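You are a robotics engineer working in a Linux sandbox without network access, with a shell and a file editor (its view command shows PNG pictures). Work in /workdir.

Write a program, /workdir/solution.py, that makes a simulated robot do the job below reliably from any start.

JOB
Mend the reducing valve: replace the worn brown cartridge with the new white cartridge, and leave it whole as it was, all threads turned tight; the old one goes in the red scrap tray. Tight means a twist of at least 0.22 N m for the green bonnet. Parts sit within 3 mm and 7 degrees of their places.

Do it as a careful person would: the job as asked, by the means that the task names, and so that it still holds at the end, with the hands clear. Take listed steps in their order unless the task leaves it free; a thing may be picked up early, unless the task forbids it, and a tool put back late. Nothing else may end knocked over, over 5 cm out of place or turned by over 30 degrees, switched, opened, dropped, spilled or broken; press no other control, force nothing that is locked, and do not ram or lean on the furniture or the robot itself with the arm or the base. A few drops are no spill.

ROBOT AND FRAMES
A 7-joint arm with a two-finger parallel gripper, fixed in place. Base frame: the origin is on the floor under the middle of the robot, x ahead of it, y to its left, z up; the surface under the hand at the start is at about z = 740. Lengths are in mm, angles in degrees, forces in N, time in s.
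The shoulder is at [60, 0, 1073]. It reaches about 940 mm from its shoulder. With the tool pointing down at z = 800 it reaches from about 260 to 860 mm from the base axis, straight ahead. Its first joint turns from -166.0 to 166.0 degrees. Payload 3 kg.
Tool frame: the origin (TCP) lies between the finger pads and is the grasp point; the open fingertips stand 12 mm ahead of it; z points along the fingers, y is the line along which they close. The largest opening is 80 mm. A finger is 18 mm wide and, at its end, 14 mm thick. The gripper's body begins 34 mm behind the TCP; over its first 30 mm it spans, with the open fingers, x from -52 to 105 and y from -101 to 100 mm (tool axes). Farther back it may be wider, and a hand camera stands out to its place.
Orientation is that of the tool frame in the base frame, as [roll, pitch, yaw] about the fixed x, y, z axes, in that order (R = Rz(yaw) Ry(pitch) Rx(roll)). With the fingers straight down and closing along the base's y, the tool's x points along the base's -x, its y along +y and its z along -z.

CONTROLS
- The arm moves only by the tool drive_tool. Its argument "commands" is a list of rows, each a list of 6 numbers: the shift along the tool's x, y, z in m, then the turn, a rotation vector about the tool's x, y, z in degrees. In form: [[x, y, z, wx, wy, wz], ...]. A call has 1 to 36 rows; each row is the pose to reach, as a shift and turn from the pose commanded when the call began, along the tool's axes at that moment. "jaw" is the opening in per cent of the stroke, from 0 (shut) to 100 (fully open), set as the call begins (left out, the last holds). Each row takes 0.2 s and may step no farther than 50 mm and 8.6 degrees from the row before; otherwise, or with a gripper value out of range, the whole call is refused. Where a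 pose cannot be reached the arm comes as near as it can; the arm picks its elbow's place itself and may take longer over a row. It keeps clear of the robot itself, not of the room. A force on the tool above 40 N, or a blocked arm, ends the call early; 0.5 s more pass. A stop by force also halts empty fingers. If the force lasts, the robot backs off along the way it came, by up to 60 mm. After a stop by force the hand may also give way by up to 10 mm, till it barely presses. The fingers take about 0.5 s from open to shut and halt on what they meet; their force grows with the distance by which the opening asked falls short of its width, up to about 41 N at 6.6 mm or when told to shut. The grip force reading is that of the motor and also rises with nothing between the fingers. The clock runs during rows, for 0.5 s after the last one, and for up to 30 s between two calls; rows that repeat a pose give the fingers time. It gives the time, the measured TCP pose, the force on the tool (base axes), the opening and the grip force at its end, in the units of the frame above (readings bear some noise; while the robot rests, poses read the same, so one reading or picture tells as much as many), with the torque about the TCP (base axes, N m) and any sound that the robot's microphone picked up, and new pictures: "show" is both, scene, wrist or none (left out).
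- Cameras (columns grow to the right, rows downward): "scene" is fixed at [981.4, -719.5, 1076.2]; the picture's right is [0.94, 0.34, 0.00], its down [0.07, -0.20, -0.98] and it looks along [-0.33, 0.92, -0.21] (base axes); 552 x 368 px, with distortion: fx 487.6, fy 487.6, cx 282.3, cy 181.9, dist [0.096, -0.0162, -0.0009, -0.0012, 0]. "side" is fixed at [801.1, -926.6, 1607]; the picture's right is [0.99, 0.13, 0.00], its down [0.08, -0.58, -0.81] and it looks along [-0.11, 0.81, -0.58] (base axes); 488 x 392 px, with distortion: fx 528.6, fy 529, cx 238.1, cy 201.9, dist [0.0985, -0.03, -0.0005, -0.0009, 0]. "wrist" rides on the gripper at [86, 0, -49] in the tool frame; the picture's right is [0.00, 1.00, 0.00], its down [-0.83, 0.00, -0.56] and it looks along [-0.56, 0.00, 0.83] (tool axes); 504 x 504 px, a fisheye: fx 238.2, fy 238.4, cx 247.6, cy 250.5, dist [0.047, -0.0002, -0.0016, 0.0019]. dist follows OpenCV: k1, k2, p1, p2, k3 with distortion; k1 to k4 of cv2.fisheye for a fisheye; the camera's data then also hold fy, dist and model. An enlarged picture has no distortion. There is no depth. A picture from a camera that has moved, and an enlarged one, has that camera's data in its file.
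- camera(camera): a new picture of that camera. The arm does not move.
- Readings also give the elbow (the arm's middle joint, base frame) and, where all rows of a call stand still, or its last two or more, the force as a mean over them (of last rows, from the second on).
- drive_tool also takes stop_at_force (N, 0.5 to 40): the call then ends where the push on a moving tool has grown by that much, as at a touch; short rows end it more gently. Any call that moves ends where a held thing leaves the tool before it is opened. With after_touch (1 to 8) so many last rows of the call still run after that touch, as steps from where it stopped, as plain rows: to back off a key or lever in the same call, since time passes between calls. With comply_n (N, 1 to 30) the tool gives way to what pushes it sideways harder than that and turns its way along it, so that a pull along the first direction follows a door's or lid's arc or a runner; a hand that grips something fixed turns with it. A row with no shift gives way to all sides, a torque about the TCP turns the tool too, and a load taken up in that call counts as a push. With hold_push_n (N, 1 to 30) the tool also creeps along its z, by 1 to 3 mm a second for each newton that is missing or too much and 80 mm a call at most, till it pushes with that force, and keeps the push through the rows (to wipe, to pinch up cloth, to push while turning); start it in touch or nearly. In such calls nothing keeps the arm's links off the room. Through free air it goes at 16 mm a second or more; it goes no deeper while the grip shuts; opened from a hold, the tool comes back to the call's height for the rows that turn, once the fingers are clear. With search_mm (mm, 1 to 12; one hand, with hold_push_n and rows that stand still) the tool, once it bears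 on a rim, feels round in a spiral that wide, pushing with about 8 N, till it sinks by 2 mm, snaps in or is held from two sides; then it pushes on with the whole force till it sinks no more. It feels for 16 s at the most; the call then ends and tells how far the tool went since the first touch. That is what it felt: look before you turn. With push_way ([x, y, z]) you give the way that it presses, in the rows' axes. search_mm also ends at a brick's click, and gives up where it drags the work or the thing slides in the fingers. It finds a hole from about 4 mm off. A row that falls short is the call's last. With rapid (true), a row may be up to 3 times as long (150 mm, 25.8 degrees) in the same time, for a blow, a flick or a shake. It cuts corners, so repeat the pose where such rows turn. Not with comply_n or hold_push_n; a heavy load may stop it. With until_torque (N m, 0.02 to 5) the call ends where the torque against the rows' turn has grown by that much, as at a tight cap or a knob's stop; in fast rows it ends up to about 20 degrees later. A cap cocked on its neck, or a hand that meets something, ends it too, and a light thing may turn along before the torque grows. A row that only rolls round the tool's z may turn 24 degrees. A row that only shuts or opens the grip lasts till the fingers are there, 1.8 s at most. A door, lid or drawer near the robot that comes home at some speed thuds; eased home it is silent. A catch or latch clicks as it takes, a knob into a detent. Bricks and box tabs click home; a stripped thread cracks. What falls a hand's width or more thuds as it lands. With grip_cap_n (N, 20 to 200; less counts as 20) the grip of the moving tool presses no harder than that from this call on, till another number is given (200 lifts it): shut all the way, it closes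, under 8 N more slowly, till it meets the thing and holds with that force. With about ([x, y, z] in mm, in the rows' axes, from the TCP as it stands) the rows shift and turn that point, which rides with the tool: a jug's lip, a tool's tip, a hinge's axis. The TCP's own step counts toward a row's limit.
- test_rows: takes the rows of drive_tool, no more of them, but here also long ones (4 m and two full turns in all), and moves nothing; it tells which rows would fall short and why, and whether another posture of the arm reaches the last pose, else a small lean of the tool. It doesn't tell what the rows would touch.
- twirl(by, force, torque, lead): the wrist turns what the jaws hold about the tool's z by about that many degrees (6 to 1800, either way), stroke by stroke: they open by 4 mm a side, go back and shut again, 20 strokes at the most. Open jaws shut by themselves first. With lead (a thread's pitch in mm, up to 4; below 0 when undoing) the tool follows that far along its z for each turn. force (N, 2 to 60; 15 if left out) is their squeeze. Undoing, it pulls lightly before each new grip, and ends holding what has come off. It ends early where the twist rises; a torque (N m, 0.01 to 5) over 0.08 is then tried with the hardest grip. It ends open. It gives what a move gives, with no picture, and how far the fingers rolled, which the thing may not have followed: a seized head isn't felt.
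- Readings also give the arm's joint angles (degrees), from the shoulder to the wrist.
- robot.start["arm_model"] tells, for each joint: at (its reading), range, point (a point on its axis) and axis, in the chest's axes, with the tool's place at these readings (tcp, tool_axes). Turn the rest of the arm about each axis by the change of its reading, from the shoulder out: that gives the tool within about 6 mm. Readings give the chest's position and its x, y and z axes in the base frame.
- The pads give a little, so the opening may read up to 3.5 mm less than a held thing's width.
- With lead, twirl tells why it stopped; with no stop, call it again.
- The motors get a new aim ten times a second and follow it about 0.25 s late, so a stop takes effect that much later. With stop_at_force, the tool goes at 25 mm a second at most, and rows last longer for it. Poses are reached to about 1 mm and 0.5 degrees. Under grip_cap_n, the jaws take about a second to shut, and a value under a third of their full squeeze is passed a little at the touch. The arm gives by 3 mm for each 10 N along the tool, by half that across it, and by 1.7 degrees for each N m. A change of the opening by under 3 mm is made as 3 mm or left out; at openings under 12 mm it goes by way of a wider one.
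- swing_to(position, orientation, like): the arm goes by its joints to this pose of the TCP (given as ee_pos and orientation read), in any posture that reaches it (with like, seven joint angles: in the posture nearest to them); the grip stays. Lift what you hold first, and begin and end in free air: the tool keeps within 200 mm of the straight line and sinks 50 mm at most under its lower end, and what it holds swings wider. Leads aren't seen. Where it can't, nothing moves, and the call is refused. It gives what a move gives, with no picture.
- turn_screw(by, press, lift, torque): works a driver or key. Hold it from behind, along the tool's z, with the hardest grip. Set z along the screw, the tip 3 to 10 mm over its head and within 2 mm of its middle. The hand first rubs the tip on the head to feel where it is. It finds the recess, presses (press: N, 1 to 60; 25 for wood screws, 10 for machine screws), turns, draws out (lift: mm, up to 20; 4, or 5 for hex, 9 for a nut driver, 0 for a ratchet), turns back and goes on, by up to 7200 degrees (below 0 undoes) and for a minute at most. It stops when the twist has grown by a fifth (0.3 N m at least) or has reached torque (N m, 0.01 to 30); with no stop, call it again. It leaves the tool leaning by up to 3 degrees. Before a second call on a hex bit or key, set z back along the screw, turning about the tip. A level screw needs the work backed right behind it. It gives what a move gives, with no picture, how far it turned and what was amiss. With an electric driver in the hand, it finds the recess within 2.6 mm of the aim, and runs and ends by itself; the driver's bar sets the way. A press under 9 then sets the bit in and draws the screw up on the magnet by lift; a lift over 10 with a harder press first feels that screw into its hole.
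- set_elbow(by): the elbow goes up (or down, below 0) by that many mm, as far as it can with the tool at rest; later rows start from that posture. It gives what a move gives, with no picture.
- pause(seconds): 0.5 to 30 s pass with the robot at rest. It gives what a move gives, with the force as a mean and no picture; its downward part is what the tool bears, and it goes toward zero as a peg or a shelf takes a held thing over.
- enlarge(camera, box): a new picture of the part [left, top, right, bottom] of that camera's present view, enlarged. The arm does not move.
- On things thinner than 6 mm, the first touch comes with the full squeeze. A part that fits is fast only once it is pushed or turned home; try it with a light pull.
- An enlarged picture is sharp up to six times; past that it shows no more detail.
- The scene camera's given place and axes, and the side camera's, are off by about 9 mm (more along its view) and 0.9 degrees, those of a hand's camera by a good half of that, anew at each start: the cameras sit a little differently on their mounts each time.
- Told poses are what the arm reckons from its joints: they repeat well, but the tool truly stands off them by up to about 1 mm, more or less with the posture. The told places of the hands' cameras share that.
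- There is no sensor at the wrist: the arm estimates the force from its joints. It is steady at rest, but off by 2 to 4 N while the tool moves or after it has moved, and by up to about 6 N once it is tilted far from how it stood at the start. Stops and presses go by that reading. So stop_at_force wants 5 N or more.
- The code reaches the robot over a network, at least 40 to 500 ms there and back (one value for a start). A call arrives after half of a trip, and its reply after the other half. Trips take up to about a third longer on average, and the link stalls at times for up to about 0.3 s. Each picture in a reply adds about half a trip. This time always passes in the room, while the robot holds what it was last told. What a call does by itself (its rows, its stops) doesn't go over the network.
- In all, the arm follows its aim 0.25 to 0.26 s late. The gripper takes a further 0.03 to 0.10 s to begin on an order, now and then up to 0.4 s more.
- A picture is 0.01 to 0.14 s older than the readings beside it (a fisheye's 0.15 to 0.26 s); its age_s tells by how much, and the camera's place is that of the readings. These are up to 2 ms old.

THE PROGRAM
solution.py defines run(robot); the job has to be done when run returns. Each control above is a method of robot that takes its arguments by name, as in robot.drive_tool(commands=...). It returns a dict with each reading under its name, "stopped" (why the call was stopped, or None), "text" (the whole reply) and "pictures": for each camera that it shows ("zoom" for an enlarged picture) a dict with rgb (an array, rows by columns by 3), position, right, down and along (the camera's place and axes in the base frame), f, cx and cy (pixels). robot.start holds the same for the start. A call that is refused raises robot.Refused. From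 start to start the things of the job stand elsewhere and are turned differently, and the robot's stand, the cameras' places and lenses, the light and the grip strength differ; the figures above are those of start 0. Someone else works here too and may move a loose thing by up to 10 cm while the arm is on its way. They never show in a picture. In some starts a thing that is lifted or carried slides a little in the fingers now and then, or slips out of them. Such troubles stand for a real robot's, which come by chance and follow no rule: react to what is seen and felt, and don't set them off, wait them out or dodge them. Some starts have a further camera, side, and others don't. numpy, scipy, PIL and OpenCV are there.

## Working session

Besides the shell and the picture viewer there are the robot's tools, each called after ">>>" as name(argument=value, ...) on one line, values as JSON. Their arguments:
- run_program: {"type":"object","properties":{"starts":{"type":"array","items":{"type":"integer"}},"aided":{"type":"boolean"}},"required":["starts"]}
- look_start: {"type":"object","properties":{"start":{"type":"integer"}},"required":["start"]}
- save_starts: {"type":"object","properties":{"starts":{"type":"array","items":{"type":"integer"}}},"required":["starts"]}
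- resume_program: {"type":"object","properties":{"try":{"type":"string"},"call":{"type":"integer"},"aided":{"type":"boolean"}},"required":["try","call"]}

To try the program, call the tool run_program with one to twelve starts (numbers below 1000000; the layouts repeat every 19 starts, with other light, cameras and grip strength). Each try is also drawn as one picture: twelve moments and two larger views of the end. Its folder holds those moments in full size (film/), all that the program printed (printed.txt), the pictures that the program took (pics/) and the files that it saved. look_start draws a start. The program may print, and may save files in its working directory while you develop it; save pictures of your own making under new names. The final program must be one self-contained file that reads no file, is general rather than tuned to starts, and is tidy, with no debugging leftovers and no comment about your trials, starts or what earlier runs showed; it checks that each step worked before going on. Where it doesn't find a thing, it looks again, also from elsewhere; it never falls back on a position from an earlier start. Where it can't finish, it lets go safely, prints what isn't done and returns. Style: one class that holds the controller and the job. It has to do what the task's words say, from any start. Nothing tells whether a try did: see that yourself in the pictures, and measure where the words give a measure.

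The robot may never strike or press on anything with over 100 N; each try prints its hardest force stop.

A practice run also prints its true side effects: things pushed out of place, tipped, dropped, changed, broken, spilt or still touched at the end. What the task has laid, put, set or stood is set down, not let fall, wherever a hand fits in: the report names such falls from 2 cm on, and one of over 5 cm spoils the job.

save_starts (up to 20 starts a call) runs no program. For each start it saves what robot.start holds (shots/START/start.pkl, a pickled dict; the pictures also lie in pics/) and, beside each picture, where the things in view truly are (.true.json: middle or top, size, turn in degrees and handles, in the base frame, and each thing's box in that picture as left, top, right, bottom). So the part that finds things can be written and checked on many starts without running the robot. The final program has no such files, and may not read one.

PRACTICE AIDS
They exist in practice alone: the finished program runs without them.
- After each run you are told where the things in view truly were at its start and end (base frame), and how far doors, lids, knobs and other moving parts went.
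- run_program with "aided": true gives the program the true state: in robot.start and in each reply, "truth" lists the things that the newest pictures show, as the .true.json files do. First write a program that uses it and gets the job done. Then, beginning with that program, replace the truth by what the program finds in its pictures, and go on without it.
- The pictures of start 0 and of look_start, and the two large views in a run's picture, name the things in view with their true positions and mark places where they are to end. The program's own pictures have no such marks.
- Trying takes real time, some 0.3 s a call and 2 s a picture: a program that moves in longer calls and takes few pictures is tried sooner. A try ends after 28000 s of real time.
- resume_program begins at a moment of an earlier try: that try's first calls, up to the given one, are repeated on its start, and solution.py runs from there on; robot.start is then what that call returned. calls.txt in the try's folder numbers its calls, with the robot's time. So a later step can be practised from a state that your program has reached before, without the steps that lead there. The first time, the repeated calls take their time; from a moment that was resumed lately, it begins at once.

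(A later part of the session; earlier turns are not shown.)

```bash
cd /workdir; ls; ls dev; wc -l src.py; sed -n 1,400p src.py
```

```text
__pycache__
dev
pics
runs
shots
solution.py
src.py
start0
build.sh
c1.py
cal3.npy
data.py
debug.py
e1.py
e10.py
e11.py
e12.py
e13.py
e2.py
e3.py
e4.py
e5.py
e6.py
e7.py
e8.py
e9.py
explib.py
fitdev.py
lg.sh
m1.py
m2.py
m3.py
mont.py
off.py
pp.sh
s1.py
src_v1.py
v1.py
v2.py
v3.py
x1.py
x2.py
x3.py
x4.py
x5.py
1125 src.py
"""Replace the cartridge of a reducing valve, guided by the hand camera and by touch.

Lengths are in mm and angles in degrees. All parts are round: a profile is the half section
of one, as (radius, height over its foot).
"""
from types import SimpleNamespace as Record

import cv2
import numpy as np
from scipy.spatial.transform import Rotation

BODY = [(0, 54), (15.4, 54), (15.4, 76.4), (17, 78), (22.4, 78), (24.1, 76.3), (24.1, 66), (27.8, 66),
        (27.8, 53), (0, 53)]
CARTRIDGE = [(0, 0), (13.5, 0), (15, 1.7), (15, 24), (22.5, 24), (22.5, 26.5), (14.5, 27), (14.5, 30.8),
             (13.3, 32), (7, 32), (7, 50.6), (5.5, 52), (0, 52)]
# seat: height of the foot over the board when fitted; entry: height over the seat from which it is
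# guided; waist: where it is gripped, over its foot; width: the finger gap there; fit: how it holds.
PARTS = {
    'worn': dict(label='worn cartridge', colour='brown', seat=54, entry=18, waist=48, width=13, fit='push',
                 profile=CARTRIDGE),
    'new': dict(label='new cartridge', colour='light', seat=54, entry=18, waist=48, width=13, fit='push',
                profile=CARTRIDGE),
    'slip': dict(label='slip ring', colour='blue', seat=81, entry=7, waist=5, width=43.5, fit='loose',
                 profile=[(15, 1), (16, 0), (22.4, 0), (22.4, 10), (16, 10), (15, 9)]),
    'spring': dict(label='spring', colour='light', seat=86, entry=5, waist=29, width=24, fit='loose',
                   profile=[(8.5, 0), (12, 0), (12, 35.3), (8.5, 35.3)]),
    'cup': dict(label='spring cup', colour='brass', seat=116, entry=2.5, waist=5, width=31.6, fit='loose',
                profile=[(0, 6), (12.7, 6), (12.7, 0), (16.4, 0), (16.4, 9.6), (14.9, 11.2), (7, 11.2), (7, 19.2),
                         (6, 20.2), (0, 20.2)]),
    'bonnet': dict(label='bonnet', colour='green', seat=66, entry=19, waist=68, width=43.2, fit='thread',
                   profile=[(0, 26), (24.5, 26), (24.5, 0), (29.1, 0), (29.1, 26.5), (27, 28.4), (22, 28.4), (22, 77),
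                            (21.3, 78), (12, 78), (12, 85.5), (10.4, 87), (6, 87), (6, 96.7), (4.7, 98), (0, 98)]),
    'scale': dict(label='scale ring', colour='yellow', seat=144, entry=11, waist=4.5, width=45.3, fit='loose',
                  profile=[(12.5, 1.1), (13.6, 0), (23.5, 0), (23.5, 9), (13.6, 9), (12.5, 7.9)]),
    'knob': dict(label='setting knob', colour='red', seat=154, entry=6, waist=12, width=33, fit='push',
                 profile=[(0, 10), (6, 10), (6, 0), (17, 0), (17, 18), (15, 20), (0, 20)]),
}
ABOVE_CARTRIDGE = ['slip', 'spring', 'cup', 'bonnet', 'scale', 'knob']
EITHER_WAY_UP = ('slip', 'spring', 'scale')
WOBBLY = ('spring', 'cup')  # these have play on the valve
PITCH, THREAD = 2.0, 8.0    # the bonnet's thread: advance per turn, and length
TWIST = 0.36                # N m, safely over the 0.22 that counts as tight
# The valve's plate, pipes, clamps and gauge as posts (along, across, radius, top).
FITTINGS = ([(u, v, 14, 10) for u in range(-110, 111, 20) for v in range(-50, 51, 20)]
            + [(u, 0, 19, 60) for u in range(-60, 61, 15)] + [(u, 0, 11, 52) for u in (-112, -80, 80, 112)]
            + [(u, v, 12, 60) for u in (-95, 95) for v in (-14, 0, 14)] + [(u, -50, 13, 60) for u in (-9, 0, 9)])
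# colour: (hue, hue tolerance, least saturation)
HUES = {'red': (2, 14, .55), 'brown': (20, 12, .3), 'brass': (38, 14, .45), 'yellow': (48, 14, .55),
        'green': (140, 22, .33), 'teal': (180, 18, .17), 'blue': (220, 18, .45)}
# Points on the hand's hull in tool axes: its body, the box on its back, the camera, and the wrist.
HAND = ([(x, y, z) for x, z in ((-22, -34), (0, -34), (22, -34), (-31, -62), (31, -62)) for y in range(-102, 103, 17)]
        + [(-52, y, -58) for y in range(-60, 61, 20)]
        + [(x, y, z) for x, z in ((50, -62), (68, -46), (86, -34), (105, -52)) for y in (-14, 14)]
        + [(r * np.cos(a), r * np.sin(a), z) for r, z in ((95, -112), (80, -180), (80, -260))
           for a in np.radians(range(0, 360, 20))])
LOOKOUTS = ((530, (45, 20, -5)), (680, (0, 22, 44)), (450, (65, 35, 5, -25)))   # distance and azimuths
BOARD_TOP = 749.0           # nominal; corrected by touch
SHOULDER = np.array([60.0, 0.0, 1073.0])
REACH = 780.0               # from the shoulder's axis, with the fingers straight down
FINGERTIP = 12.0
PLAY = 18.0                 # by which the fingers open beyond a part
CELL = 2.5                  # of the maps of the board
UP = np.array([0.0, 0.0, 1.0])


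class ValveRepair:
    """Controller and job. A RuntimeError is a setback: the next step starts from the state it left."""

    def __init__(self, robot):
        self.robot = robot
        self.note(robot.start)
        self.pos, self.rot = self.tcp.copy(), self.tcp_rot.copy()
        self.yaw, self.lean = self.heading(-self.rot[:, 0]), 0.0
        self.opening = robot.start['finger_gap']
        self.lens = robot.start['pictures']['wrist']
        self.eye = (self.lens['position'] - self.pos) @ self.rot
        self.sight = self.rot.T @ self.picture_axes(self.lens)
        self.mount = np.zeros(6)
        self.floor = BOARD_TOP
        self.parts = {name: Record(name=name, **data, foot=None, axis=UP, hint=None, missed=[])
                      for name, data in PARTS.items()}
        for part in self.parts.values():
            part.profile = np.array(part.profile, float)
            part.radius, part.height = part.profile.max(0)
            part.size = max(2 * part.radius, part.height)
        self.stack = [self.parts[name] for name in ['worn'] + ABOVE_CARTRIDGE]
        self.held = self.hold = None
        self.shaken, self.spring_offset = False, np.zeros(2)
        self.valve = self.tray = self.grey = self.table = self.room = self.first_views = None
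        self.fittings, self.leaflet = np.zeros((0, 4)), np.zeros((0, 4))
        self.grid = np.stack(np.meshgrid(np.arange(100, 1100, CELL), np.arange(-500, 900, CELL), indexing='ij'), -1)

    # ---- geometry

    @staticmethod
    def axes(heading, slope=0.0):
        return Rotation.from_euler('ZY', [heading, slope], degrees=True).as_matrix()

    @classmethod
    def tool_axes(cls, yaw, lean=0.0):
        """Fingers down, closing across the heading yaw, and leaning toward that heading."""
        return cls.axes(yaw, -lean) * [-1, 1, -1]

    @staticmethod
    def heading(vector):
        return float(np.degrees(np.arctan2(vector[1], vector[0])))

    @staticmethod
    def slope(axis):
        return float(np.degrees(np.arctan2(np.hypot(*axis[:2]), axis[2])))

    @staticmethod
    def nearest_turn(angle, reference):
        return reference + (angle - reference + 180) % 360 - 180

    @staticmethod
    def apart(place, other):
        return np.linalg.norm(place[..., :2] - other[..., :2], axis=-1)

    def frame(self, axis):
        return self.axes(self.heading(axis), self.slope(axis))

    def azimuth(self, place):
        return self.heading(place[:2] - SHOULDER[:2])

    def point(self, place, height=0.0):
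        return np.array([place[0], place[1], self.floor + height])

    @staticmethod
    def underside(part, axis):
        """Height of the part's lowest point over its foot."""
        return (part.profile @ [-np.hypot(*axis[:2]), axis[2]]).min()

    def stack_top(self):
        return max([BODY[3][1]] + [part.seat + part.height for part in self.stack])

    def held_pose(self, pos, rot, hold):
        """Foot and axes of a part whose hold is (TCP off its axis, TCP over its foot, lean that stands it up)."""
        axes = rot @ self.tool_axes(0, hold[2]).T
        return pos - axes @ [hold[0], 0, hold[1]], axes

    def carry_pose(self, ground, yaw, lean=None):
        """Place of the TCP, yaw and lean at which the held part rests on that point; upright if no lean is given."""
        lean = self.hold[2] if lean is None else lean
        foot, axes = self.held_pose(np.zeros(3), self.tool_axes(yaw, lean), self.hold)
        middle = foot + axes[:, 2] * self.held.height / 2
        return ground - [*middle[:2], foot[2] + self.underside(self.held, axes[:, 2])], yaw, lean

    # ---- room for the hand

    def obstacles(self, skip=None):
        """All known things as upright posts (x, y, radius, top)."""
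        posts = [self.leaflet]
        if self.valve is not None:
            posts += [[[*self.valve, 30, self.stack_top()]], self.fittings + [*self.valve, 0, 0]]
        if self.tray is not None:
            posts.append([[*self.tray, 85, 30]])
        for part in self.parts.values():
            if part.foot is not None and part is not skip:
                for radius, height in part.profile[part.profile[:, 0] > 0]:
                    x, y, z = part.foot + height * part.axis
                    posts.append([[x, y, radius, z - self.floor + radius * np.hypot(*part.axis[:2])]])
            elif part.hint is not None and part is not skip:
                posts.append([[*part.hint[:2], part.size / 2, part.hint[2] - self.floor + part.size / 2]])
        return np.vstack(posts) + [0, 0, 0, self.floor]

    def clearance(self, pos, yaw, lean, opening, posts, loaded=False):
        """Least gap between the posts and the hand, with its load, in that pose or above it."""
        fingers = [(x, side * (opening / 2 + out), z) for x in (-9, 9) for side in (-1, 1)
                   for out, z in ((0, 12), (14, 12), (24, -12))]
        rot = self.tool_axes(yaw, lean)
        points = pos + np.array(HAND + fingers) @ rot.T
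        over_board = 4 * (points[:len(HAND), 2].min() - self.floor)
        if loaded:
            foot, axes = self.held_pose(pos, rot, self.hold)
            rim = [(r * x, r * y, z) for r, z in self.held.profile for x, y in ((1, 0), (0, 1), (-1, 0), (0, -1))]
            points = np.vstack([points, foot + np.array(rim) @ axes.T])
        posts = posts[self.apart(posts, pos) < posts[:, 2] + 150 + 4 * abs(lean)]
        beside = self.apart(points[:, None], posts) - posts[:, 2]
        return np.maximum(beside, points[:, 2:] - posts[:, 3]).min(initial=over_board)

    def reachable(self, pos, yaw, lean):
        """Whether the wrist stays within the arm's length, there and a little above, and off its joints' ends."""
        way, turn = self.tool_axes(yaw, lean)[:, 2], yaw - self.azimuth(pos)
        wrists = pos - 210 * way - SHOULDER + [[0, 0, 0], [0, 0, 70]]
        length = np.hypot(np.linalg.norm(np.cross(wrists, way), axis=1) - 88, wrists @ way).max()
        return length < 700 and -95 <= turn <= (185 if lean > -40 else 160)

    def grasp_point(self, part, foot, axis, yaw, lean):
        """The TCP at the part's waist, drawn back until the fingertips clear what the part rests on."""
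        waist, rot = foot + part.waist * axis, self.tool_axes(yaw, lean)
        tips = waist[2] + FINGERTIP * rot[2, 2] - 9 * abs(rot[2, 0])
        return waist + max(0, foot[2] + self.underside(part, axis) + 1.5 - tips) * rot[:, 2] / rot[2, 2]

    def best_grasp(self, part, foot, axis, posts, leans=(0, 15, -20, 28, -35, -50)):
        """(rating, place, yaw, lean) of the grasp with most room that leaves the part easiest to stand up."""
        azimuth, ways, best = self.azimuth(foot), [], (-np.inf, foot, self.yaw, 0.0)
        posts = posts[(posts[:, 3] > foot[2] + self.underside(part, axis) + 3)
                      & (self.apart(posts, foot + axis * part.height / 2) > posts[:, 2] - 4)]
        square = [self.heading(axis) + turn for turn in (-360, -180, 0, 180)] if self.slope(axis) > 2 else []
        for yaw in [*(azimuth + np.arange(-90, 181, 15)), *square]:
            along, across, up = axis @ self.axes(yaw)
            slope = self.heading([up, along])
            for lean in {*leans, round(np.clip(-slope, min(leans), max(leans)))} if abs(across) < 0.1 else ():
                tilt = self.nearest_turn(lean + slope, 0)
                cost = (3 * (abs(tilt) > 4) + max(0, -50 - tilt, tilt - 28) / 10 + abs(lean) / 60 + 10 * abs(across)
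                        + abs(yaw - azimuth - 45) / 100
                        + sum(8 for missed in part.missed if np.hypot(*(missed - [yaw, lean])) < 25))
                if abs(tilt) < 100 or part.height < 30:
                    ways.append((cost, yaw, lean))
        for cost, yaw, lean in sorted(ways):
            pos = self.grasp_point(part, foot, axis, yaw, lean)
            if 14 - cost > best[0] and self.reachable(pos, yaw, lean):
                rating = min(self.clearance(pos, yaw, lean, part.width + PLAY, posts), 14) - cost
                best = (rating, pos, yaw, lean) if rating > best[0] else best
        return best

    # ---- motion

    def note(self, reply):
        self.reading = reply
        self.tcp = np.array(reply['ee_pos'], float)
        self.tcp_rot = Rotation.from_euler('xyz', reply['orientation'], degrees=True).as_matrix()

    def adopt(self, share):
        """Take that share of the measured pose for the commanded one, so that later rows make up for the error."""
        self.pos = self.pos + share * (self.tcp - self.pos)
        error = Rotation.from_matrix(self.rot.T @ self.tcp_rot).as_rotvec()
        self.rot = self.rot @ Rotation.from_rotvec(share * error).as_matrix()

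    def drive(self, poses, **options):
        """Run through poses (place, yaw, lean); tell whether the last one was reached without a stop."""
        for first in range(0, len(poses), 36):
            chunk = poses[first:first + 36]
            rows = [[*((pos - self.pos) @ self.rot / 1000),
                     *Rotation.from_matrix(self.rot.T @ self.tool_axes(yaw, lean)).as_rotvec(degrees=True)]
                    for pos, yaw, lean in chunk]
            self.note(self.robot.drive_tool(commands=[[float(x) for x in row] for row in rows], **options))
            stop = self.reading['stopped'] or ('out of reach' if 'out of reach' in self.reading['text'] else '')
            along = [np.linalg.norm(pos - self.tcp) + 50 * np.linalg.norm(self.tool_axes(yaw, lean) - self.tcp_rot)
                     for pos, yaw, lean in chunk]
            pos, self.yaw, self.lean = chunk[int(np.argmin(along)) if stop else -1]
            self.pos, self.rot = np.array(pos, float), self.tool_axes(self.yaw, self.lean)
            if stop and ("row's line" not in stop or 'until_torque' in options):
                self.yaw = self.nearest_turn(self.heading(self.tcp_rot[:, 1]) - 90, self.yaw)
                self.lean = self.heading((self.tcp_rot[:, 2] @ self.axes(self.yaw))[::-2] * [-1, 1])
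                self.rot = self.tool_axes(self.yaw, self.lean)
            if "row's line" in stop:
                self.pos[2] = self.tcp[2]
            elif stop:
                self.adopt(1)
            if self.held and abs(self.reading['finger_gap'] - self.held.width) > 4.5:
                label = self.held.label
                self.let_go()
                raise RuntimeError(f'the {label} slipped')
            if stop:
                return False
        return True

    @staticmethod
    def leg(start, end, step):
        """Poses (x, y, z, yaw, lean) along a straight line, starting and ending gently."""
        way = end - start
        length, turn = np.linalg.norm(way[:3]), np.hypot(*way[3:])
        rolling = length < 1e-6 and start[4] == end[4] == 0
        count = int(np.ceil(max(length / step, turn / (21 if rolling else 7.5))))
        speeds = np.r_[0.35, 0.7, np.ones(count - 2), 0.7, 0.35] if count > 2 else np.ones(count)
        return list(start + np.outer(np.cumsum(speeds) / max(speeds.sum(), 1), way))

    def follow(self, corners, step=36.0, **options):
        """Go through poses (x, y, z, yaw, lean) in free air and come to rest."""
        poses = [np.array([*self.pos, self.yaw, self.lean])]
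        for corner in corners:
            poses += self.leg(poses[-1], np.array(corner, float), step)
        if not self.drive([(p[:3], p[3], p[4]) for p in poses + poses[-1:]], **options):
            raise RuntimeError('the arm was stopped on its way')

    def go(self, pos, yaw=None, lean=None, **options):
        self.follow([[*pos, self.yaw if yaw is None else yaw, self.lean if lean is None else lean]], **options)

    def free_height(self, poses, height):
        """The least height, from that one up, at which the hand is well clear in these poses (x, y, yaw, lean)."""
        posts = self.obstacles()
        for x, y, *turn in poses:
            while self.clearance(np.array([x, y, height]), *turn, self.opening, posts, self.held is not None) < 15:
                height += 5
        return height

    def travel(self, pos, yaw, lean=0.0, opening=None):
        """Go up, across at a height that clears everything, and down; empty jaws may change on the way."""
        self.opening = self.opening if opening is None or self.held else opening
        start, end = np.array([*self.pos[:2], self.yaw, self.lean]), np.array([*pos[:2], yaw, lean])
        distance, middle = self.apart(end, start), end.copy()
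        middle[2] = np.clip(yaw, self.yaw - 8 - distance / 4, self.yaw + 8 + distance / 4)  # the rest is a quick roll
        height = self.free_height([*np.linspace(start, middle, int(distance / 15) + 6), *np.linspace(middle, end, 12)],
                                  max(self.pos[2], pos[2]))
        self.follow([np.insert(corner, 2, height) for corner in (start, middle, end)] + [[*pos, yaw, lean]],
                    **({} if self.held else {'jaw': self.opening / 0.8}))

    def hover(self, pos, yaw, lean=0.0, opening=None):
        """Travel to a point, or as near over it as there is room."""
        self.opening = self.opening if opening is None or self.held else opening
        self.travel(np.array([*pos[:2], self.free_height([(*pos[:2], yaw, lean)], pos[2])]), yaw, lean)

    def lower(self, height, force=7.0, slow=12.0, step=1.5):
        """Go straight to that height, slowly over the last stretch; tell whether something stopped the hand."""
        near = min(self.pos[2], height + slow)
        heights = [*np.linspace(self.pos[2], near, int(np.ceil((self.pos[2] - near) / 20)) + 1)[1:],
                   *np.linspace(near, height, int(np.ceil(abs(near - height) / step)) + 1)[1:], height]
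        return not self.drive([(np.array([*self.pos[:2], z]), self.yaw, self.lean) for z in heights],
                              stop_at_force=force)

    def rise(self, by, step=20.0):
        self.go(self.pos + max(by, 0) * UP, step=step)

    def line_up(self, pos, yaw, lean):
        """Go to a pose nearby and take out the arm's own error."""
        self.go(pos, yaw, lean, step=12)
        if np.linalg.norm(pos - self.tcp) + 40 * np.linalg.norm(self.rot - self.tcp_rot) > 0.8:
            self.adopt(0.7)
            self.go(pos, yaw, lean)

    def jaws(self, opening):
        self.held, self.opening = None, opening
        self.drive([(self.pos, self.yaw, self.lean)], jaw=opening / 0.8)

    def grip(self, part):
        """Shut the fingers; tell whether they hold a thing as wide as the part."""
        self.jaws(0)
        self.opening = self.reading['finger_gap']
        self.held = part if abs(self.opening - part.width) < 3 else None
        return self.held is not None

    def release(self):
        self.jaws(self.held.width + PLAY)

    def let_go(self):
        """Set down right here whatever is still in the fingers, and count the part as lost."""
        part, self.held = self.held, None
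        part.foot, part.hint = None, self.point(self.pos, part.height / 2)
        if self.apart(self.pos, self.valve) < 30:
            part.hint = self.point(self.valve, part.seat + part.height / 2)
        if self.reading['finger_gap'] > 3:
            self.lower(self.floor + FINGERTIP, slow=400, step=2.5)
        self.jaws(part.width + PLAY)
        self.rise(part.hint[2] + part.size / 2 + 30 - self.pos[2], step=8)

    # ---- pictures

    @staticmethod
    def picture_axes(picture):
        return Rotation.from_matrix(np.array([picture['right'], picture['down'], picture['along']]).T).as_matrix()

    def view(self, picture, scale=0.63):
        """A picture with its camera's data; scale is the pixels per mm on what it looks at."""
        axes = self.picture_axes(picture)
        eye, rot = np.array(picture['position'], float), axes @ self.sight.T
        return Record(rgb=np.ascontiguousarray(picture['rgb']), eye=eye, axes=axes, pos=eye - rot @ self.eye,
                      rot=rot, gap=self.reading['finger_gap'], centre=np.array([picture['cx'], picture['cy']]),
                      focal=np.array([picture['f'], picture.get('fy', picture['f'])]), dist=picture.get('dist'),
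                      scale=scale)

    def camera(self, view, mount=None):
        """The camera's true place and axes, given the error of its mount."""
        mount = self.mount if mount is None else mount
        return view.eye + view.axes @ mount[:3], view.axes @ Rotation.from_rotvec(mount[3:], degrees=True).as_matrix()

    def project(self, view, points, mount=None):
        eye, axes = self.camera(view, mount)
        rays = (points - eye) @ axes
        if view.dist is None:
            return view.centre + view.focal * rays[..., :2] / rays[..., 2:]
        off_axis = np.linalg.norm(rays[..., :2], axis=-1, keepdims=True) + 1e-9
        angle = np.arctan2(off_axis, rays[..., 2:])
        angle = angle * np.polyval([*view.dist[::-1], 1], angle ** 2)
        return view.centre + view.focal * rays[..., :2] * angle / off_axis

    def in_sight(self, view, points):
        """Which points lie in the picture and are not hidden by the hand."""
        eye = self.eye + self.sight @ self.mount[:3]
        rays = (points - view.pos) @ view.rot - eye
        pixels, size = self.project(view, points), np.array(view.rgb.shape[1::-1])
        seen = (pixels > 3).all(-1) & (pixels < size - 4).all(-1) & (-rays[..., 0] < 4 * rays[..., 2])
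        if view.dist is not None:
            seen &= np.linalg.norm(pixels - view.centre, axis=-1) < 0.5 * size[0]
        for x in (10, 0, -10):
            share = (x - eye[0]) / np.minimum(rays[..., 0], -1e-6)
            y, z = np.abs(eye[1] + share * rays[..., 1]), eye[2] + share * rays[..., 2]
            seen &= (share > 1) | (z > FINGERTIP + 1) | (y < view.gap / 2 - 1) | (y > view.gap / 2 + 16 + (12 - z) / 2)
        return seen

    @staticmethod
    def sample(image, pixels):
        flat = pixels.reshape(-1, pixels.shape[-2], 2).astype(np.float32)
        values = cv2.remap(image, flat[..., 0], flat[..., 1], cv2.INTER_LINEAR, borderMode=cv2.BORDER_REPLICATE)
        return values.reshape(pixels.shape[:-1] + image.shape[2:])

    def snapshot(self):
        return self.view(self.robot.camera(camera='wrist')['pictures']['wrist'])
```

```bash
cd /workdir; sed -n 400,800p src.py
```

```text
    def zoom(self, centre, size):
        """An enlarged picture of the region of that size round a point."""
        whole = self.view(self.lens)
        whole.eye, whole.axes = self.tcp + self.tcp_rot @ self.eye, self.tcp_rot @ self.sight
        limit, distance = np.array(whole.rgb.shape[1::-1]), np.linalg.norm(centre - whole.eye)
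        half = int(np.clip(whole.focal[0] * size / 2 / distance, 42, 0.3 * limit.min()))
        x, y = np.clip(self.project(whole, centre), half, limit - half).astype(int).tolist()
        picture = self.robot.enlarge(camera='wrist', box=[x - half, y - half, x + half, y + half])['pictures']['zoom']
        return self.prepare(self.view(picture, picture['f'] / distance))

    def prepare(self, view, colour=None):
        """A copy of the view with its edges worked out; with a colour, only those that lie near that colour."""
        lab = cv2.GaussianBlur(cv2.cvtColor(view.rgb, cv2.COLOR_RGB2LAB).astype(np.float32), (0, 0), 1.0)
        sharp = 1.0
        if colour:
            off = cv2.distanceTransform(np.uint8(self.colour(view, colour) < 0.5), cv2.DIST_L2, 3) / view.scale
            sharp = np.clip((12 if colour == 'light' else 6) - off, 0, 3)[..., None] / 3
        down, right = np.gradient(cv2.GaussianBlur(lab, (0, 0), 0.9 * view.scale) * 0.9 * view.scale, axis=(0, 1))
        grain = np.dstack([(right ** 2 - down ** 2).sum(2), 2 * (right * down).sum(2)])
        grain = grain / (np.linalg.norm(grain, axis=2, keepdims=True) + 10) * sharp
        return Record(**{**vars(view), 'lab': lab, 'grain': grain.astype(np.float32)})

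    def colour(self, view, name):
        """Mask of the pixels of that colour; light and dark are judged against the surroundings."""
        smooth = cv2.GaussianBlur(view.rgb, (0, 0), 0.7)
        hue, saturation, value = cv2.split(cv2.cvtColor((smooth / self.grey).astype(np.float32), cv2.COLOR_RGB2HSV))
        if name in HUES:
            middle, tolerance, least = HUES[name]
            mask = (np.abs(self.nearest_turn(hue, middle) - middle) < tolerance) & (saturation > least) & (value > .25)
        elif name in ('light', 'dark'):
            contrast = smooth.max(2) / (cv2.medianBlur(smooth.max(2), min(2 * int(40 * view.scale) + 1, 255)) + 1.0)
            mask = (contrast > 1.3) & (saturation < .25) if name == 'light' else contrast < .75
        else:
            mask = (saturation < .25) & (value > 1.45) if name == 'white' else (saturation < .14) & (value > .35)
        return mask.astype(np.float32)

    # ---- fitting round parts to pictures

    def outline(self, view, profiles, foot, axes, spacing=1.5):
        """Points and tangents, in the part's own axes, of the edges that the camera sees."""
        eye = (self.camera(view)[0] - foot) @ axes
        bearing, distance = np.arctan2(eye[1], eye[0]), np.hypot(*eye[:2])
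        section = np.zeros((800, 160), np.uint8)
        points, tangents = [], []
        for profile in profiles:
            cv2.fillPoly(section, [np.round(4 * (profile + [0, 10])).astype(np.int32)], 1)
            for (radius, low), (next_radius, high) in zip(profile, np.roll(profile, -1, 0)):
                if radius > 0:
                    a = np.linspace(0, 2 * np.pi, int(6 * radius / spacing) + 6, endpoint=False)
                    points.append(np.c_[radius * np.cos(a), radius * np.sin(a), low + 0 * a])
                    tangents.append(np.c_[-np.sin(a), np.cos(a), 0 * a])
                if 0 < radius == next_radius < distance:
                    z = np.arange(low + 1, high, spacing)
                    for a in bearing + np.arccos(radius / distance) * np.array([-1, 1]):
                        points.append([radius * np.cos(a), radius * np.sin(a), 0] + np.outer(z, UP))
                        tangents.append(np.tile(UP, (len(z), 1)))
        section[:, :2] = section[:, 2:3]
        section = cv2.erode(section, np.ones((3, 3), np.uint8))
        points, tangents = np.vstack(points), np.vstack(tangents)
        toward = (eye - points) / np.linalg.norm(eye - points, axis=1, keepdims=True)
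        ray = points[:, None] + toward[:, None] * np.r_[0.8:16:0.8, 16:110:2][:, None]
        rows = np.clip(np.round(4 * (ray[..., 2] + 10)), 0, 799).astype(int)
        columns = np.clip(np.round(4 * np.hypot(ray[..., 0], ray[..., 1])), 0, 159).astype(int)
        seen = ~section[rows, columns].any(1) & self.in_sight(view, foot + points @ axes.T)
        return points[seen], tangents[seen]

    def edge_pixels(self, view, points, tangents, mount=None):
        """Where edges lie in the picture, and their normals there."""
        pixels = self.project(view, points, mount)
        along = self.project(view, points + 0.1 * tangents, mount) - pixels
        return pixels, along[:, ::-1] * [1, -1] / (np.linalg.norm(along, axis=1, keepdims=True) + 1e-9)

    def scan(self, view, profiles, foot, axes, shifts):
        """(score, shift) of the shift that lays the part's edges best on those of the picture."""
        points, tangents = self.outline(view, profiles, foot, axes, spacing=4)
        if len(points) < 15:
            return 0.0, np.zeros(3)
        points = foot + points @ axes.T
        _, normals = self.edge_pixels(view, points, tangents @ axes.T)
        doubled = np.c_[normals[:, 0] ** 2 - normals[:, 1] ** 2, 2 * normals[:, 0] * normals[:, 1]]
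        agreement = (self.sample(view.grain, self.project(view, points + shifts[:, None])) * doubled).sum(2)
        scores = (np.maximum(agreement, 0) ** 3).mean(1)
        return float(scores.max()), shifts[scores.argmax()]

    def match(self, view, pixels, normals, spread):
        """For each edge point, the offset along its normal to the likeliest edge, and a weight."""
        offsets = np.arange(-int(3 * spread) - 3, int(3 * spread) + 3.1, 0.5)
        across = pixels[:, None] + normals[:, None] * offsets[:, None]
        line = sum(self.sample(view.lab, across + side * normals[:, None, ::-1] * [1, -1]) for side in (-1.5, 0, 1.5))
        slope, offsets = np.linalg.norm(line[:, 4:] - line[:, :-4], axis=2) / 6, offsets[3:-3]
        before, here, after = slope[:, :-2], slope[:, 1:-1], slope[:, 2:]
        weight = (here >= before) * (here > after) * here ** 2 / (here ** 2 + 9) * np.exp(-(offsets / spread) ** 2 / 2)
        finer = np.clip(0.5 * (before - after) / np.minimum(before - 2 * here + after, -1e-6), -0.5, 0.5)
        best = np.arange(len(pixels)), weight.argmax(1)
        return (offsets + 0.5 * finer)[best], weight[best]

    def fit(self, views, profiles, pose, start, sigma, prior=None, widths=(1.0, 0.7, 0.5, 0.35, 0.3)):
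        """Refine the values that pose() turns into (foot, axes, mount); gives them and the share of edges met."""
        values, stiffness = np.array(start, float), 1 / np.array(sigma, float) ** 2
        prior = values.copy() if prior is None else prior
        for width in widths:
            normal, pull, scores = np.diag(stiffness), (prior - values) * stiffness, np.zeros(len(views))
            foot, axes, mount = pose(values)
            varied = [pose(values + change) for change in 0.01 * np.eye(len(values))]
            for index, view in enumerate(views):
                points, tangents = self.outline(view, profiles, foot, axes)
                if len(points) < 30:
                    continue
                pixels, normals = self.edge_pixels(view, foot + points @ axes.T, tangents @ axes.T, mount)
                offsets, weights = self.match(view, pixels, normals, width * view.scale)
                slopes = np.array([((self.project(view, f + points @ a.T, m) - pixels) * normals).sum(1)
                                   for f, a, m in varied]) / 0.01
                weighted = slopes * weights / (2 * width * view.scale) ** 2
                normal, pull = normal + weighted @ slopes.T, pull + weighted @ offsets
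                scores[index] = weights.mean()
            values = values + np.linalg.solve(normal, pull)
        return values, float(scores.mean())

    @staticmethod
    def lattice(*spans):
        """All sums of the multiples -count..count of each (step, count)."""
        shifts = np.zeros((1, 3))
        for step, count in spans:
            shifts = (shifts[:, None] + np.outer(np.arange(-count, count + 1), step)).reshape(-1, 3)
        return shifts

    def sight_in(self, views, profiles, foot, axes, reach, step=1.5):
        """(score, foot) from a scan of each view; the lines of sight through the best matches are crossed."""
        level = self.lattice(((step, 0, 0), int(reach / step)), ((0, step, 0), int(reach / step)))
        middle = foot + axes[:, 2] * np.vstack(profiles)[:, 1].mean()
        normal, pull, scores = np.diag([1e-9, 1e-9, 1e-5]), np.zeros(3), []
        for view in views:
            score, shift = self.scan(view, profiles, foot, axes, level)
            ray = middle + shift - self.camera(view)[0]
            across = (np.eye(3) - np.outer(ray, ray) / (ray @ ray)) * score ** 3
            normal, pull, scores = normal + across, pull + across @ shift, scores + [score]
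        return np.mean(scores), foot + np.linalg.solve(normal, pull)

    def locate(self, views, profiles, foot, axis=UP, reach=14):
        """(foot, score) of a thing with that axis near that foot; its height is fitted too, given several views."""
        axes = self.frame(axis)
        return self.fit(views, profiles, lambda values: (values, axes, None),
                        self.sight_in(views, profiles, foot, axes, reach)[1], [3, 3, 3 if len(views) > 1 else 0.01])

    def refine(self, views, part, foot, axis, reach):
        """(score, foot, axis) of the part's pose that fits the views best, near the one given."""
        axes, half = self.frame(axis), part.height / 2

        def pose(values):
            turned = axes @ Rotation.from_rotvec([*values[3:], 0], degrees=True).as_matrix()
            return values[:3] - half * turned[:, 2], turned, None

        middle = self.sight_in(views, [part.profile], foot, axes, reach)[1] + half * axis
        values, score = self.fit(views, [part.profile], pose, [*middle, 0, 0], [5, 5, 5, 10, 10],
                                 widths=(2, 1.5, 1, 1, 0.7, 0.5, 0.35, 0.3))
        foot, axes, _ = pose(values)
        if part.name in EITHER_WAY_UP and axes[2, 2] < 0:
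            return score, foot + part.height * axes[:, 2], -axes[:, 2]
        return score, foot, axes[:, 2]

    def any_pose(self, views, part, middle):
        """(score, foot, axis) of the part near that point, however it lies."""
        views = [self.prepare(view, part.colour) for view in views]
        ends = (UP,) if part.name in EITHER_WAY_UP else (UP, -UP)
        poses = [self.refine(views, part, middle - axis * part.height / 2, axis, 24) for axis in ends]
        if poses[0][0] < 0.55:
            rough = []
            for slope in range(15, 91 if part.name in EITHER_WAY_UP else 166, 15):
                for heading in np.linspace(0, 360, int(28 * np.sin(np.radians(slope))), endpoint=False):
                    axes = self.axes(heading, slope)
                    rough.append((*self.sight_in(views, [part.profile], middle - axes[:, 2] * part.height / 2, axes,
                                                 24, step=2.4), axes[:, 2]))
            poses += [self.refine(views, part, foot, axis, 9)
                      for _, foot, axis in sorted(rough, key=lambda pose: -pose[0])[:8]]
        return max(poses, key=lambda pose: pose[0])

    def look_at_hold(self):
        """Measure how far the part has slid in the fingers."""
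        part, hold = self.held, self.hold
        foot, axes = self.held_pose(self.tcp, self.tcp_rot, hold)
        view = self.zoom(foot + axes[:, 2] * part.height / 2, 1.25 * max(2 * part.radius, 0.8 * part.height) + 12)
        foot, axes = self.held_pose(view.pos, view.rot, hold)
        _, shift = self.scan(view, [part.profile], foot, axes, self.lattice((0.5 * axes[:, 2], 18)))
        found, score = self.fit([view], [part.profile], lambda v: (*self.held_pose(view.pos, view.rot, v), None),
                                hold - [0, shift @ axes[:, 2], 0], [0.15, 3, 0.3], hold)
        self.hold = found if score > 0.25 else hold

    # ---- the layout

    def overview(self, distance, azimuths):
        """Whole pictures from high over the board."""
        views = []
        self.rise(1120 - self.pos[2], step=36)
        for azimuth in azimuths:
            self.travel(self.axes(azimuth) @ [distance, 0, 1120] + SHOULDER * [1, 1, 0], azimuth, opening=0)
            views.append(self.snapshot())
        return views

    def look_round(self, centre, size, height):
        """Enlarged pictures of a point from three sides, with the TCP that far over it."""
        views, azimuth = [], self.azimuth(centre)
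        lookout = centre + height * UP - self.axes(azimuth)[:, 0] * max(0, self.apart(centre, SHOULDER) - REACH + 20)
        for turn in (-70, 50, 170) if self.yaw < azimuth + 50 else (170, 50, -70):
            self.hover(lookout, azimuth + turn, opening=80)
            views.append(self.zoom(centre, size))
        return views

    def chart(self, views, colour, height, blur=0.0):
        """Map over the grid of the share of views in which the point at that height has that colour."""
        points = np.dstack([self.grid, np.full(self.grid.shape[:2], self.floor + height)])
        seen = [self.in_sight(view, points) for view in views]
        votes = sum(self.sample(self.colour(view, colour), self.project(view, points)) * mask
                    for view, mask in zip(views, seen))
        share = (votes / np.maximum(sum(seen), 1)).astype(np.float32)
        return cv2.GaussianBlur(share, (0, 0), blur / CELL) if blur else share

    def peak(self, chart):
        best = np.unravel_index(chart.argmax(), chart.shape)
        return self.grid[best].copy(), chart[best]

    def read_chart(self, chart, places):
        return self.sample(chart.astype(np.float32), ((places - self.grid[0, 0]) / CELL)[..., ::-1])

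    def spot_valve(self, views):
        """Rough place of the whole valve: the red knob over the green bonnet."""
        self.grey = np.median(np.vstack([view.rgb[60:300, 100:400].reshape(-1, 3) for view in views]), axis=0)
        place, strength = self.peak(self.chart(views, 'red', 168, 8) * self.chart(views, 'green', 95, 12))
        return place if strength > 0.15 else None

    def rigid_profiles(self):
        """The valve's body and those parts on it that have no play to speak of."""
        return [np.array(BODY, float)] + [part.profile + [0, part.seat] for part in self.stack
                                          if part.name not in WOBBLY]

    def solve_mount(self, views):
        """Find the valve's axis and the error of the camera's mount together, from views all round."""
        profiles, foot, seen = self.rigid_profiles(), self.point(self.valve), []
        for view in views:
            depth = (foot + 150 * UP - view.eye) / np.linalg.norm(foot + 150 * UP - view.eye)
            across = np.cross(depth, view.axes[:, 0])
            box = self.lattice((1.6 * view.axes[:, 0], 13), (1.6 * across, 13), (5 * depth, 4))
            seen.append(self.scan(view, profiles, foot, np.eye(3), box)[1])
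        design = np.vstack([np.hstack([np.eye(3)[:, :2], -view.axes]) for view in views])
        start = [*np.linalg.lstsq(design, np.ravel(seen), rcond=None)[0], 0, 0, 0]
        values, score = self.fit(views, profiles, lambda v: (foot + [v[0], v[1], 0], np.eye(3), v[2:]), start,
                                 [20, 20, 5, 5, 8, .6, .6, .6], np.zeros(8), (2, 1.5, 1, 1, .7, .5, .4, .3, .3))
        if score > 0.4:
            self.valve, self.mount = self.valve + values[:2], values[2:]
        return score > 0.4

    def calibrate(self):
        """Look at the valve from all sides, then touch its knob to learn the true heights."""
        views = []
        for turn, height in ((-60, 215), (15, 255), (90, 215), (165, 240)):
            self.travel(self.point(self.valve, height), self.azimuth(self.valve) + turn, opening=80)
            views.append(self.zoom(self.point(self.valve, 138), 135))
        if not self.solve_mount(views):
            return False
        top = self.stack_top() + FINGERTIP
        self.travel(self.point(self.valve, top + 20), self.azimuth(self.valve) + 45, opening=0)
        touched = self.lower(self.floor + top - 10, slow=20)
        if touched:
            error = self.tcp[2] - self.floor - top
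            self.floor += error
            self.mount[:3] -= error * self.sight[2]
        self.rise(25)
        return touched

    def map_valve(self, views):
        """Find the line of the valve's clamps and pipes, and the gauge's side; follow the valve if it was moved."""
        clamps, brass = self.chart(views, 'green', 50, 6), self.chart(views, 'brass', 45, 6)
        places = self.valve + self.lattice(((4, 0, 0), 30), ((0, 4, 0), 30))[:, None, :2]
        scores = np.array([self.read_chart(clamps, places + line * [[-95], [95]]).min(1)
                           * self.read_chart(brass, places + line * [[-60], [-45], [45], [60]]).mean(1)
                           for line in (self.axes(heading)[:2, 0] for heading in range(0, 180, 2))])
        best = scores.max(0).argmax()
        if scores[:, len(places) // 2].max() > 0.4 * scores.max():
            best = len(places) // 2
        self.valve, turn = places[best, 0], self.axes(2 * scores[:, best].argmax())[:2, :2]
        dial = self.read_chart(self.chart(views, 'light', 38, 6), self.valve + turn[:, 1] * [[-60], [60]])
        self.fittings = np.array(FITTINGS, float)
        self.fittings[:, :2] = self.fittings[:, :2] @ turn.T * (1 if dial[0] > dial[1] else -1)

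    def map_board(self, views):
        """Chart the bare board inside the table's teal rim, and the leaflet that leans back from its foot."""
        rim = cv2.morphologyEx(np.uint8(self.chart(views, 'teal', -9) > 0.6), cv2.MORPH_OPEN, np.ones((3, 3)))
        rim[self.apart(self.grid, self.valve) > 700] = 0
        if rim.sum() < 200:
            return False
        beyond = self.valve + self.axes(self.azimuth(self.valve))[:2, 0] * 450
        rim[self.apart(self.grid, np.minimum(beyond, self.grid[-1, -1])) < 5] = 1
        self.table = cv2.fillConvexPoly(np.zeros_like(rim), cv2.convexHull(cv2.findNonZero(rim)), 1) > 0
        sheet = np.uint8(self.chart(views, 'white', 0) > 0.6) * self.table
        _, labels, stats, _ = cv2.connectedComponentsWithStats(cv2.morphologyEx(sheet, cv2.MORPH_OPEN, np.ones((3, 3))))
        if len(stats) > 1 and stats[1:, cv2.CC_STAT_AREA].max() * CELL ** 2 > 8000:
            sheet = self.grid[labels == 1 + stats[1:, cv2.CC_STAT_AREA].argmax()]
            backs = [self.axes(self.azimuth(sheet.mean(0)) + turn)[:2, 0] for turn in np.arange(-50, 51)]
            back = max(backs, key=lambda way: np.sum(sheet @ way < np.percentile(sheet @ way, 0.1) + 10))
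            front, side = np.percentile(sheet @ back, 0.1), np.array([-back[1], back[0]])
            ends = (sheet @ side)[sheet @ back < front + 25]
            # The valve may hide the end that is nearer to it.
            ends = np.append(ends, ends.min() + 420 if self.valve @ side > ends.mean() else ends.max() - 420)
            self.leaflet = np.array([[*(back * (front + 8 + 0.42 * height) + side * along), 10, height + 20]
                                     for height in range(0, 261, 40)
                                     for along in np.arange(ends.min(), ends.max() + 15, 15)])
            self.table &= ((self.grid @ back < front - 5) | (self.grid @ side < ends.min() - 15)
                           | (self.grid @ side > ends.max() + 15))
        bare = np.uint8((self.chart(views, 'grey', 0) > 0.3) & self.table)
        self.room = cv2.distanceTransform(cv2.medianBlur(bare, 5), cv2.DIST_L2, 5) * CELL
        return True

    def spot_tray(self, views):
        place, strength = self.peak(self.chart(views, 'red', 18, 30) * self.table)
        self.tray = place if strength > 0.5 else self.tray
        return strength > 0.5

    def explore(self):
        """Find the valve, the tray and the new cartridge, from further places if need be."""
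        for lookout in LOOKOUTS:
            views = self.overview(*lookout)
            self.valve = self.spot_valve(views)
            if self.valve is not None and self.calibrate() and self.map_board(views) and self.spot_tray(views):
                self.map_valve(views)
                self.find(self.parts['new'], views)
                self.first_views = views
                return
        raise RuntimeError('the valve and the tray were not found')

    def survey(self, lookout=LOOKOUTS[0]):
        """Look over the board again, for things may have been moved."""
        views, before = self.overview(*lookout), self.valve
        self.spot_tray(views)
        self.map_valve(views)
        if self.apart(self.valve, before) > 0:
            self.measure_valve()
        return views

    def measure_valve(self, views=None):
        """Take the valve's axis from views all round; tell whether it was seen."""
        middle = self.point(self.valve, max(self.stack_top() - 40, 70))
        foot, score = self.locate(views or self.look_round(middle, 120, 85), self.rigid_profiles(),
                                  self.point(self.valve))
        seen = score > 0.4 and abs(foot[2] - self.floor) < 2.5
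        self.valve = foot[:2] if seen else self.valve
        return seen

    def check_valve(self):
        """Make sure, from where the hand is, that the valve is where it was."""
        profiles = self.rigid_profiles()
        view = self.zoom(self.point(self.valve, max(np.vstack(profiles)[:, 1].max() - 35, 72)), 100)
        foot, score = self.locate([view], profiles, self.point(self.valve))
        if score < 0.25 or self.apart(foot, self.valve) > 2.5:
            before, pose = self.valve, (self.pos, self.yaw, self.lean)
            if not self.measure_valve():
                self.survey()
            if self.apart(self.valve, before) > 3:
                raise RuntimeError('the valve has been moved')
            self.travel(*pose)

    # ---- finding parts

    def sightings(self, views, part):
        """Points on the table or the valve that show the part's colour, the likeliest first."""
        levels = 0.5 * min(part.height, 2 * part.radius + 10) + np.array([0, 25, 55])
        charts = np.array([self.chart(views, part.colour, level, 7) for level in levels]) * self.table
        charts[1:] *= 0.8 * (self.apart(self.grid, self.valve) < 130)
        if self.first_views is None:
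            charts *= 0.1 + self.chart(views, 'dark', 22, 14)
        else:
            usual = np.array([self.chart(self.first_views, part.colour, level, 7) for level in levels])
            charts = np.maximum(charts - 1.2 * usual, 0.1 * charts)
        for other in self.parts.values():
            if other.foot is not None:
                charts[:, self.apart(self.grid, other.foot) < other.radius + 8] *= 0.1
        points = []
        while len(points) < 4 and charts.max() > 0.02:
            level = charts.max(axis=(1, 2)).argmax()
            points.append(self.point(self.peak(charts[level])[0], levels[level]))
            charts[:, self.apart(self.grid, points[-1]) < 20 + part.size / 2] = 0
        return points

    def examine(self, part, middle):
        """Look for the part close to a point; note its pose if it is there."""
        views = self.look_round(middle, part.size + 55, max(part.size / 2 + 40, 60))
        score, foot, axis = self.any_pose(views, part, middle)
        if score < 0.35 or foot[2] + self.underside(part, axis) < self.floor - 14:
            return False
        if abs(foot[2] - self.floor) < 2.5 and self.slope(axis) < 5:
            foot, axis = self.point(foot), UP
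        part.foot, part.axis, part.hint = foot, axis, None
        if self.apart(middle, self.valve) < 5:
            self.measure_valve(views)
        return True

    def find(self, part, views=None):
        """Search for a part: where it should be, then wherever its colour shows, then on top of the valve."""
        if part.hint is not None and self.examine(part, part.hint):
            return
        part.hint = None
        for lookout in LOOKOUTS:
```

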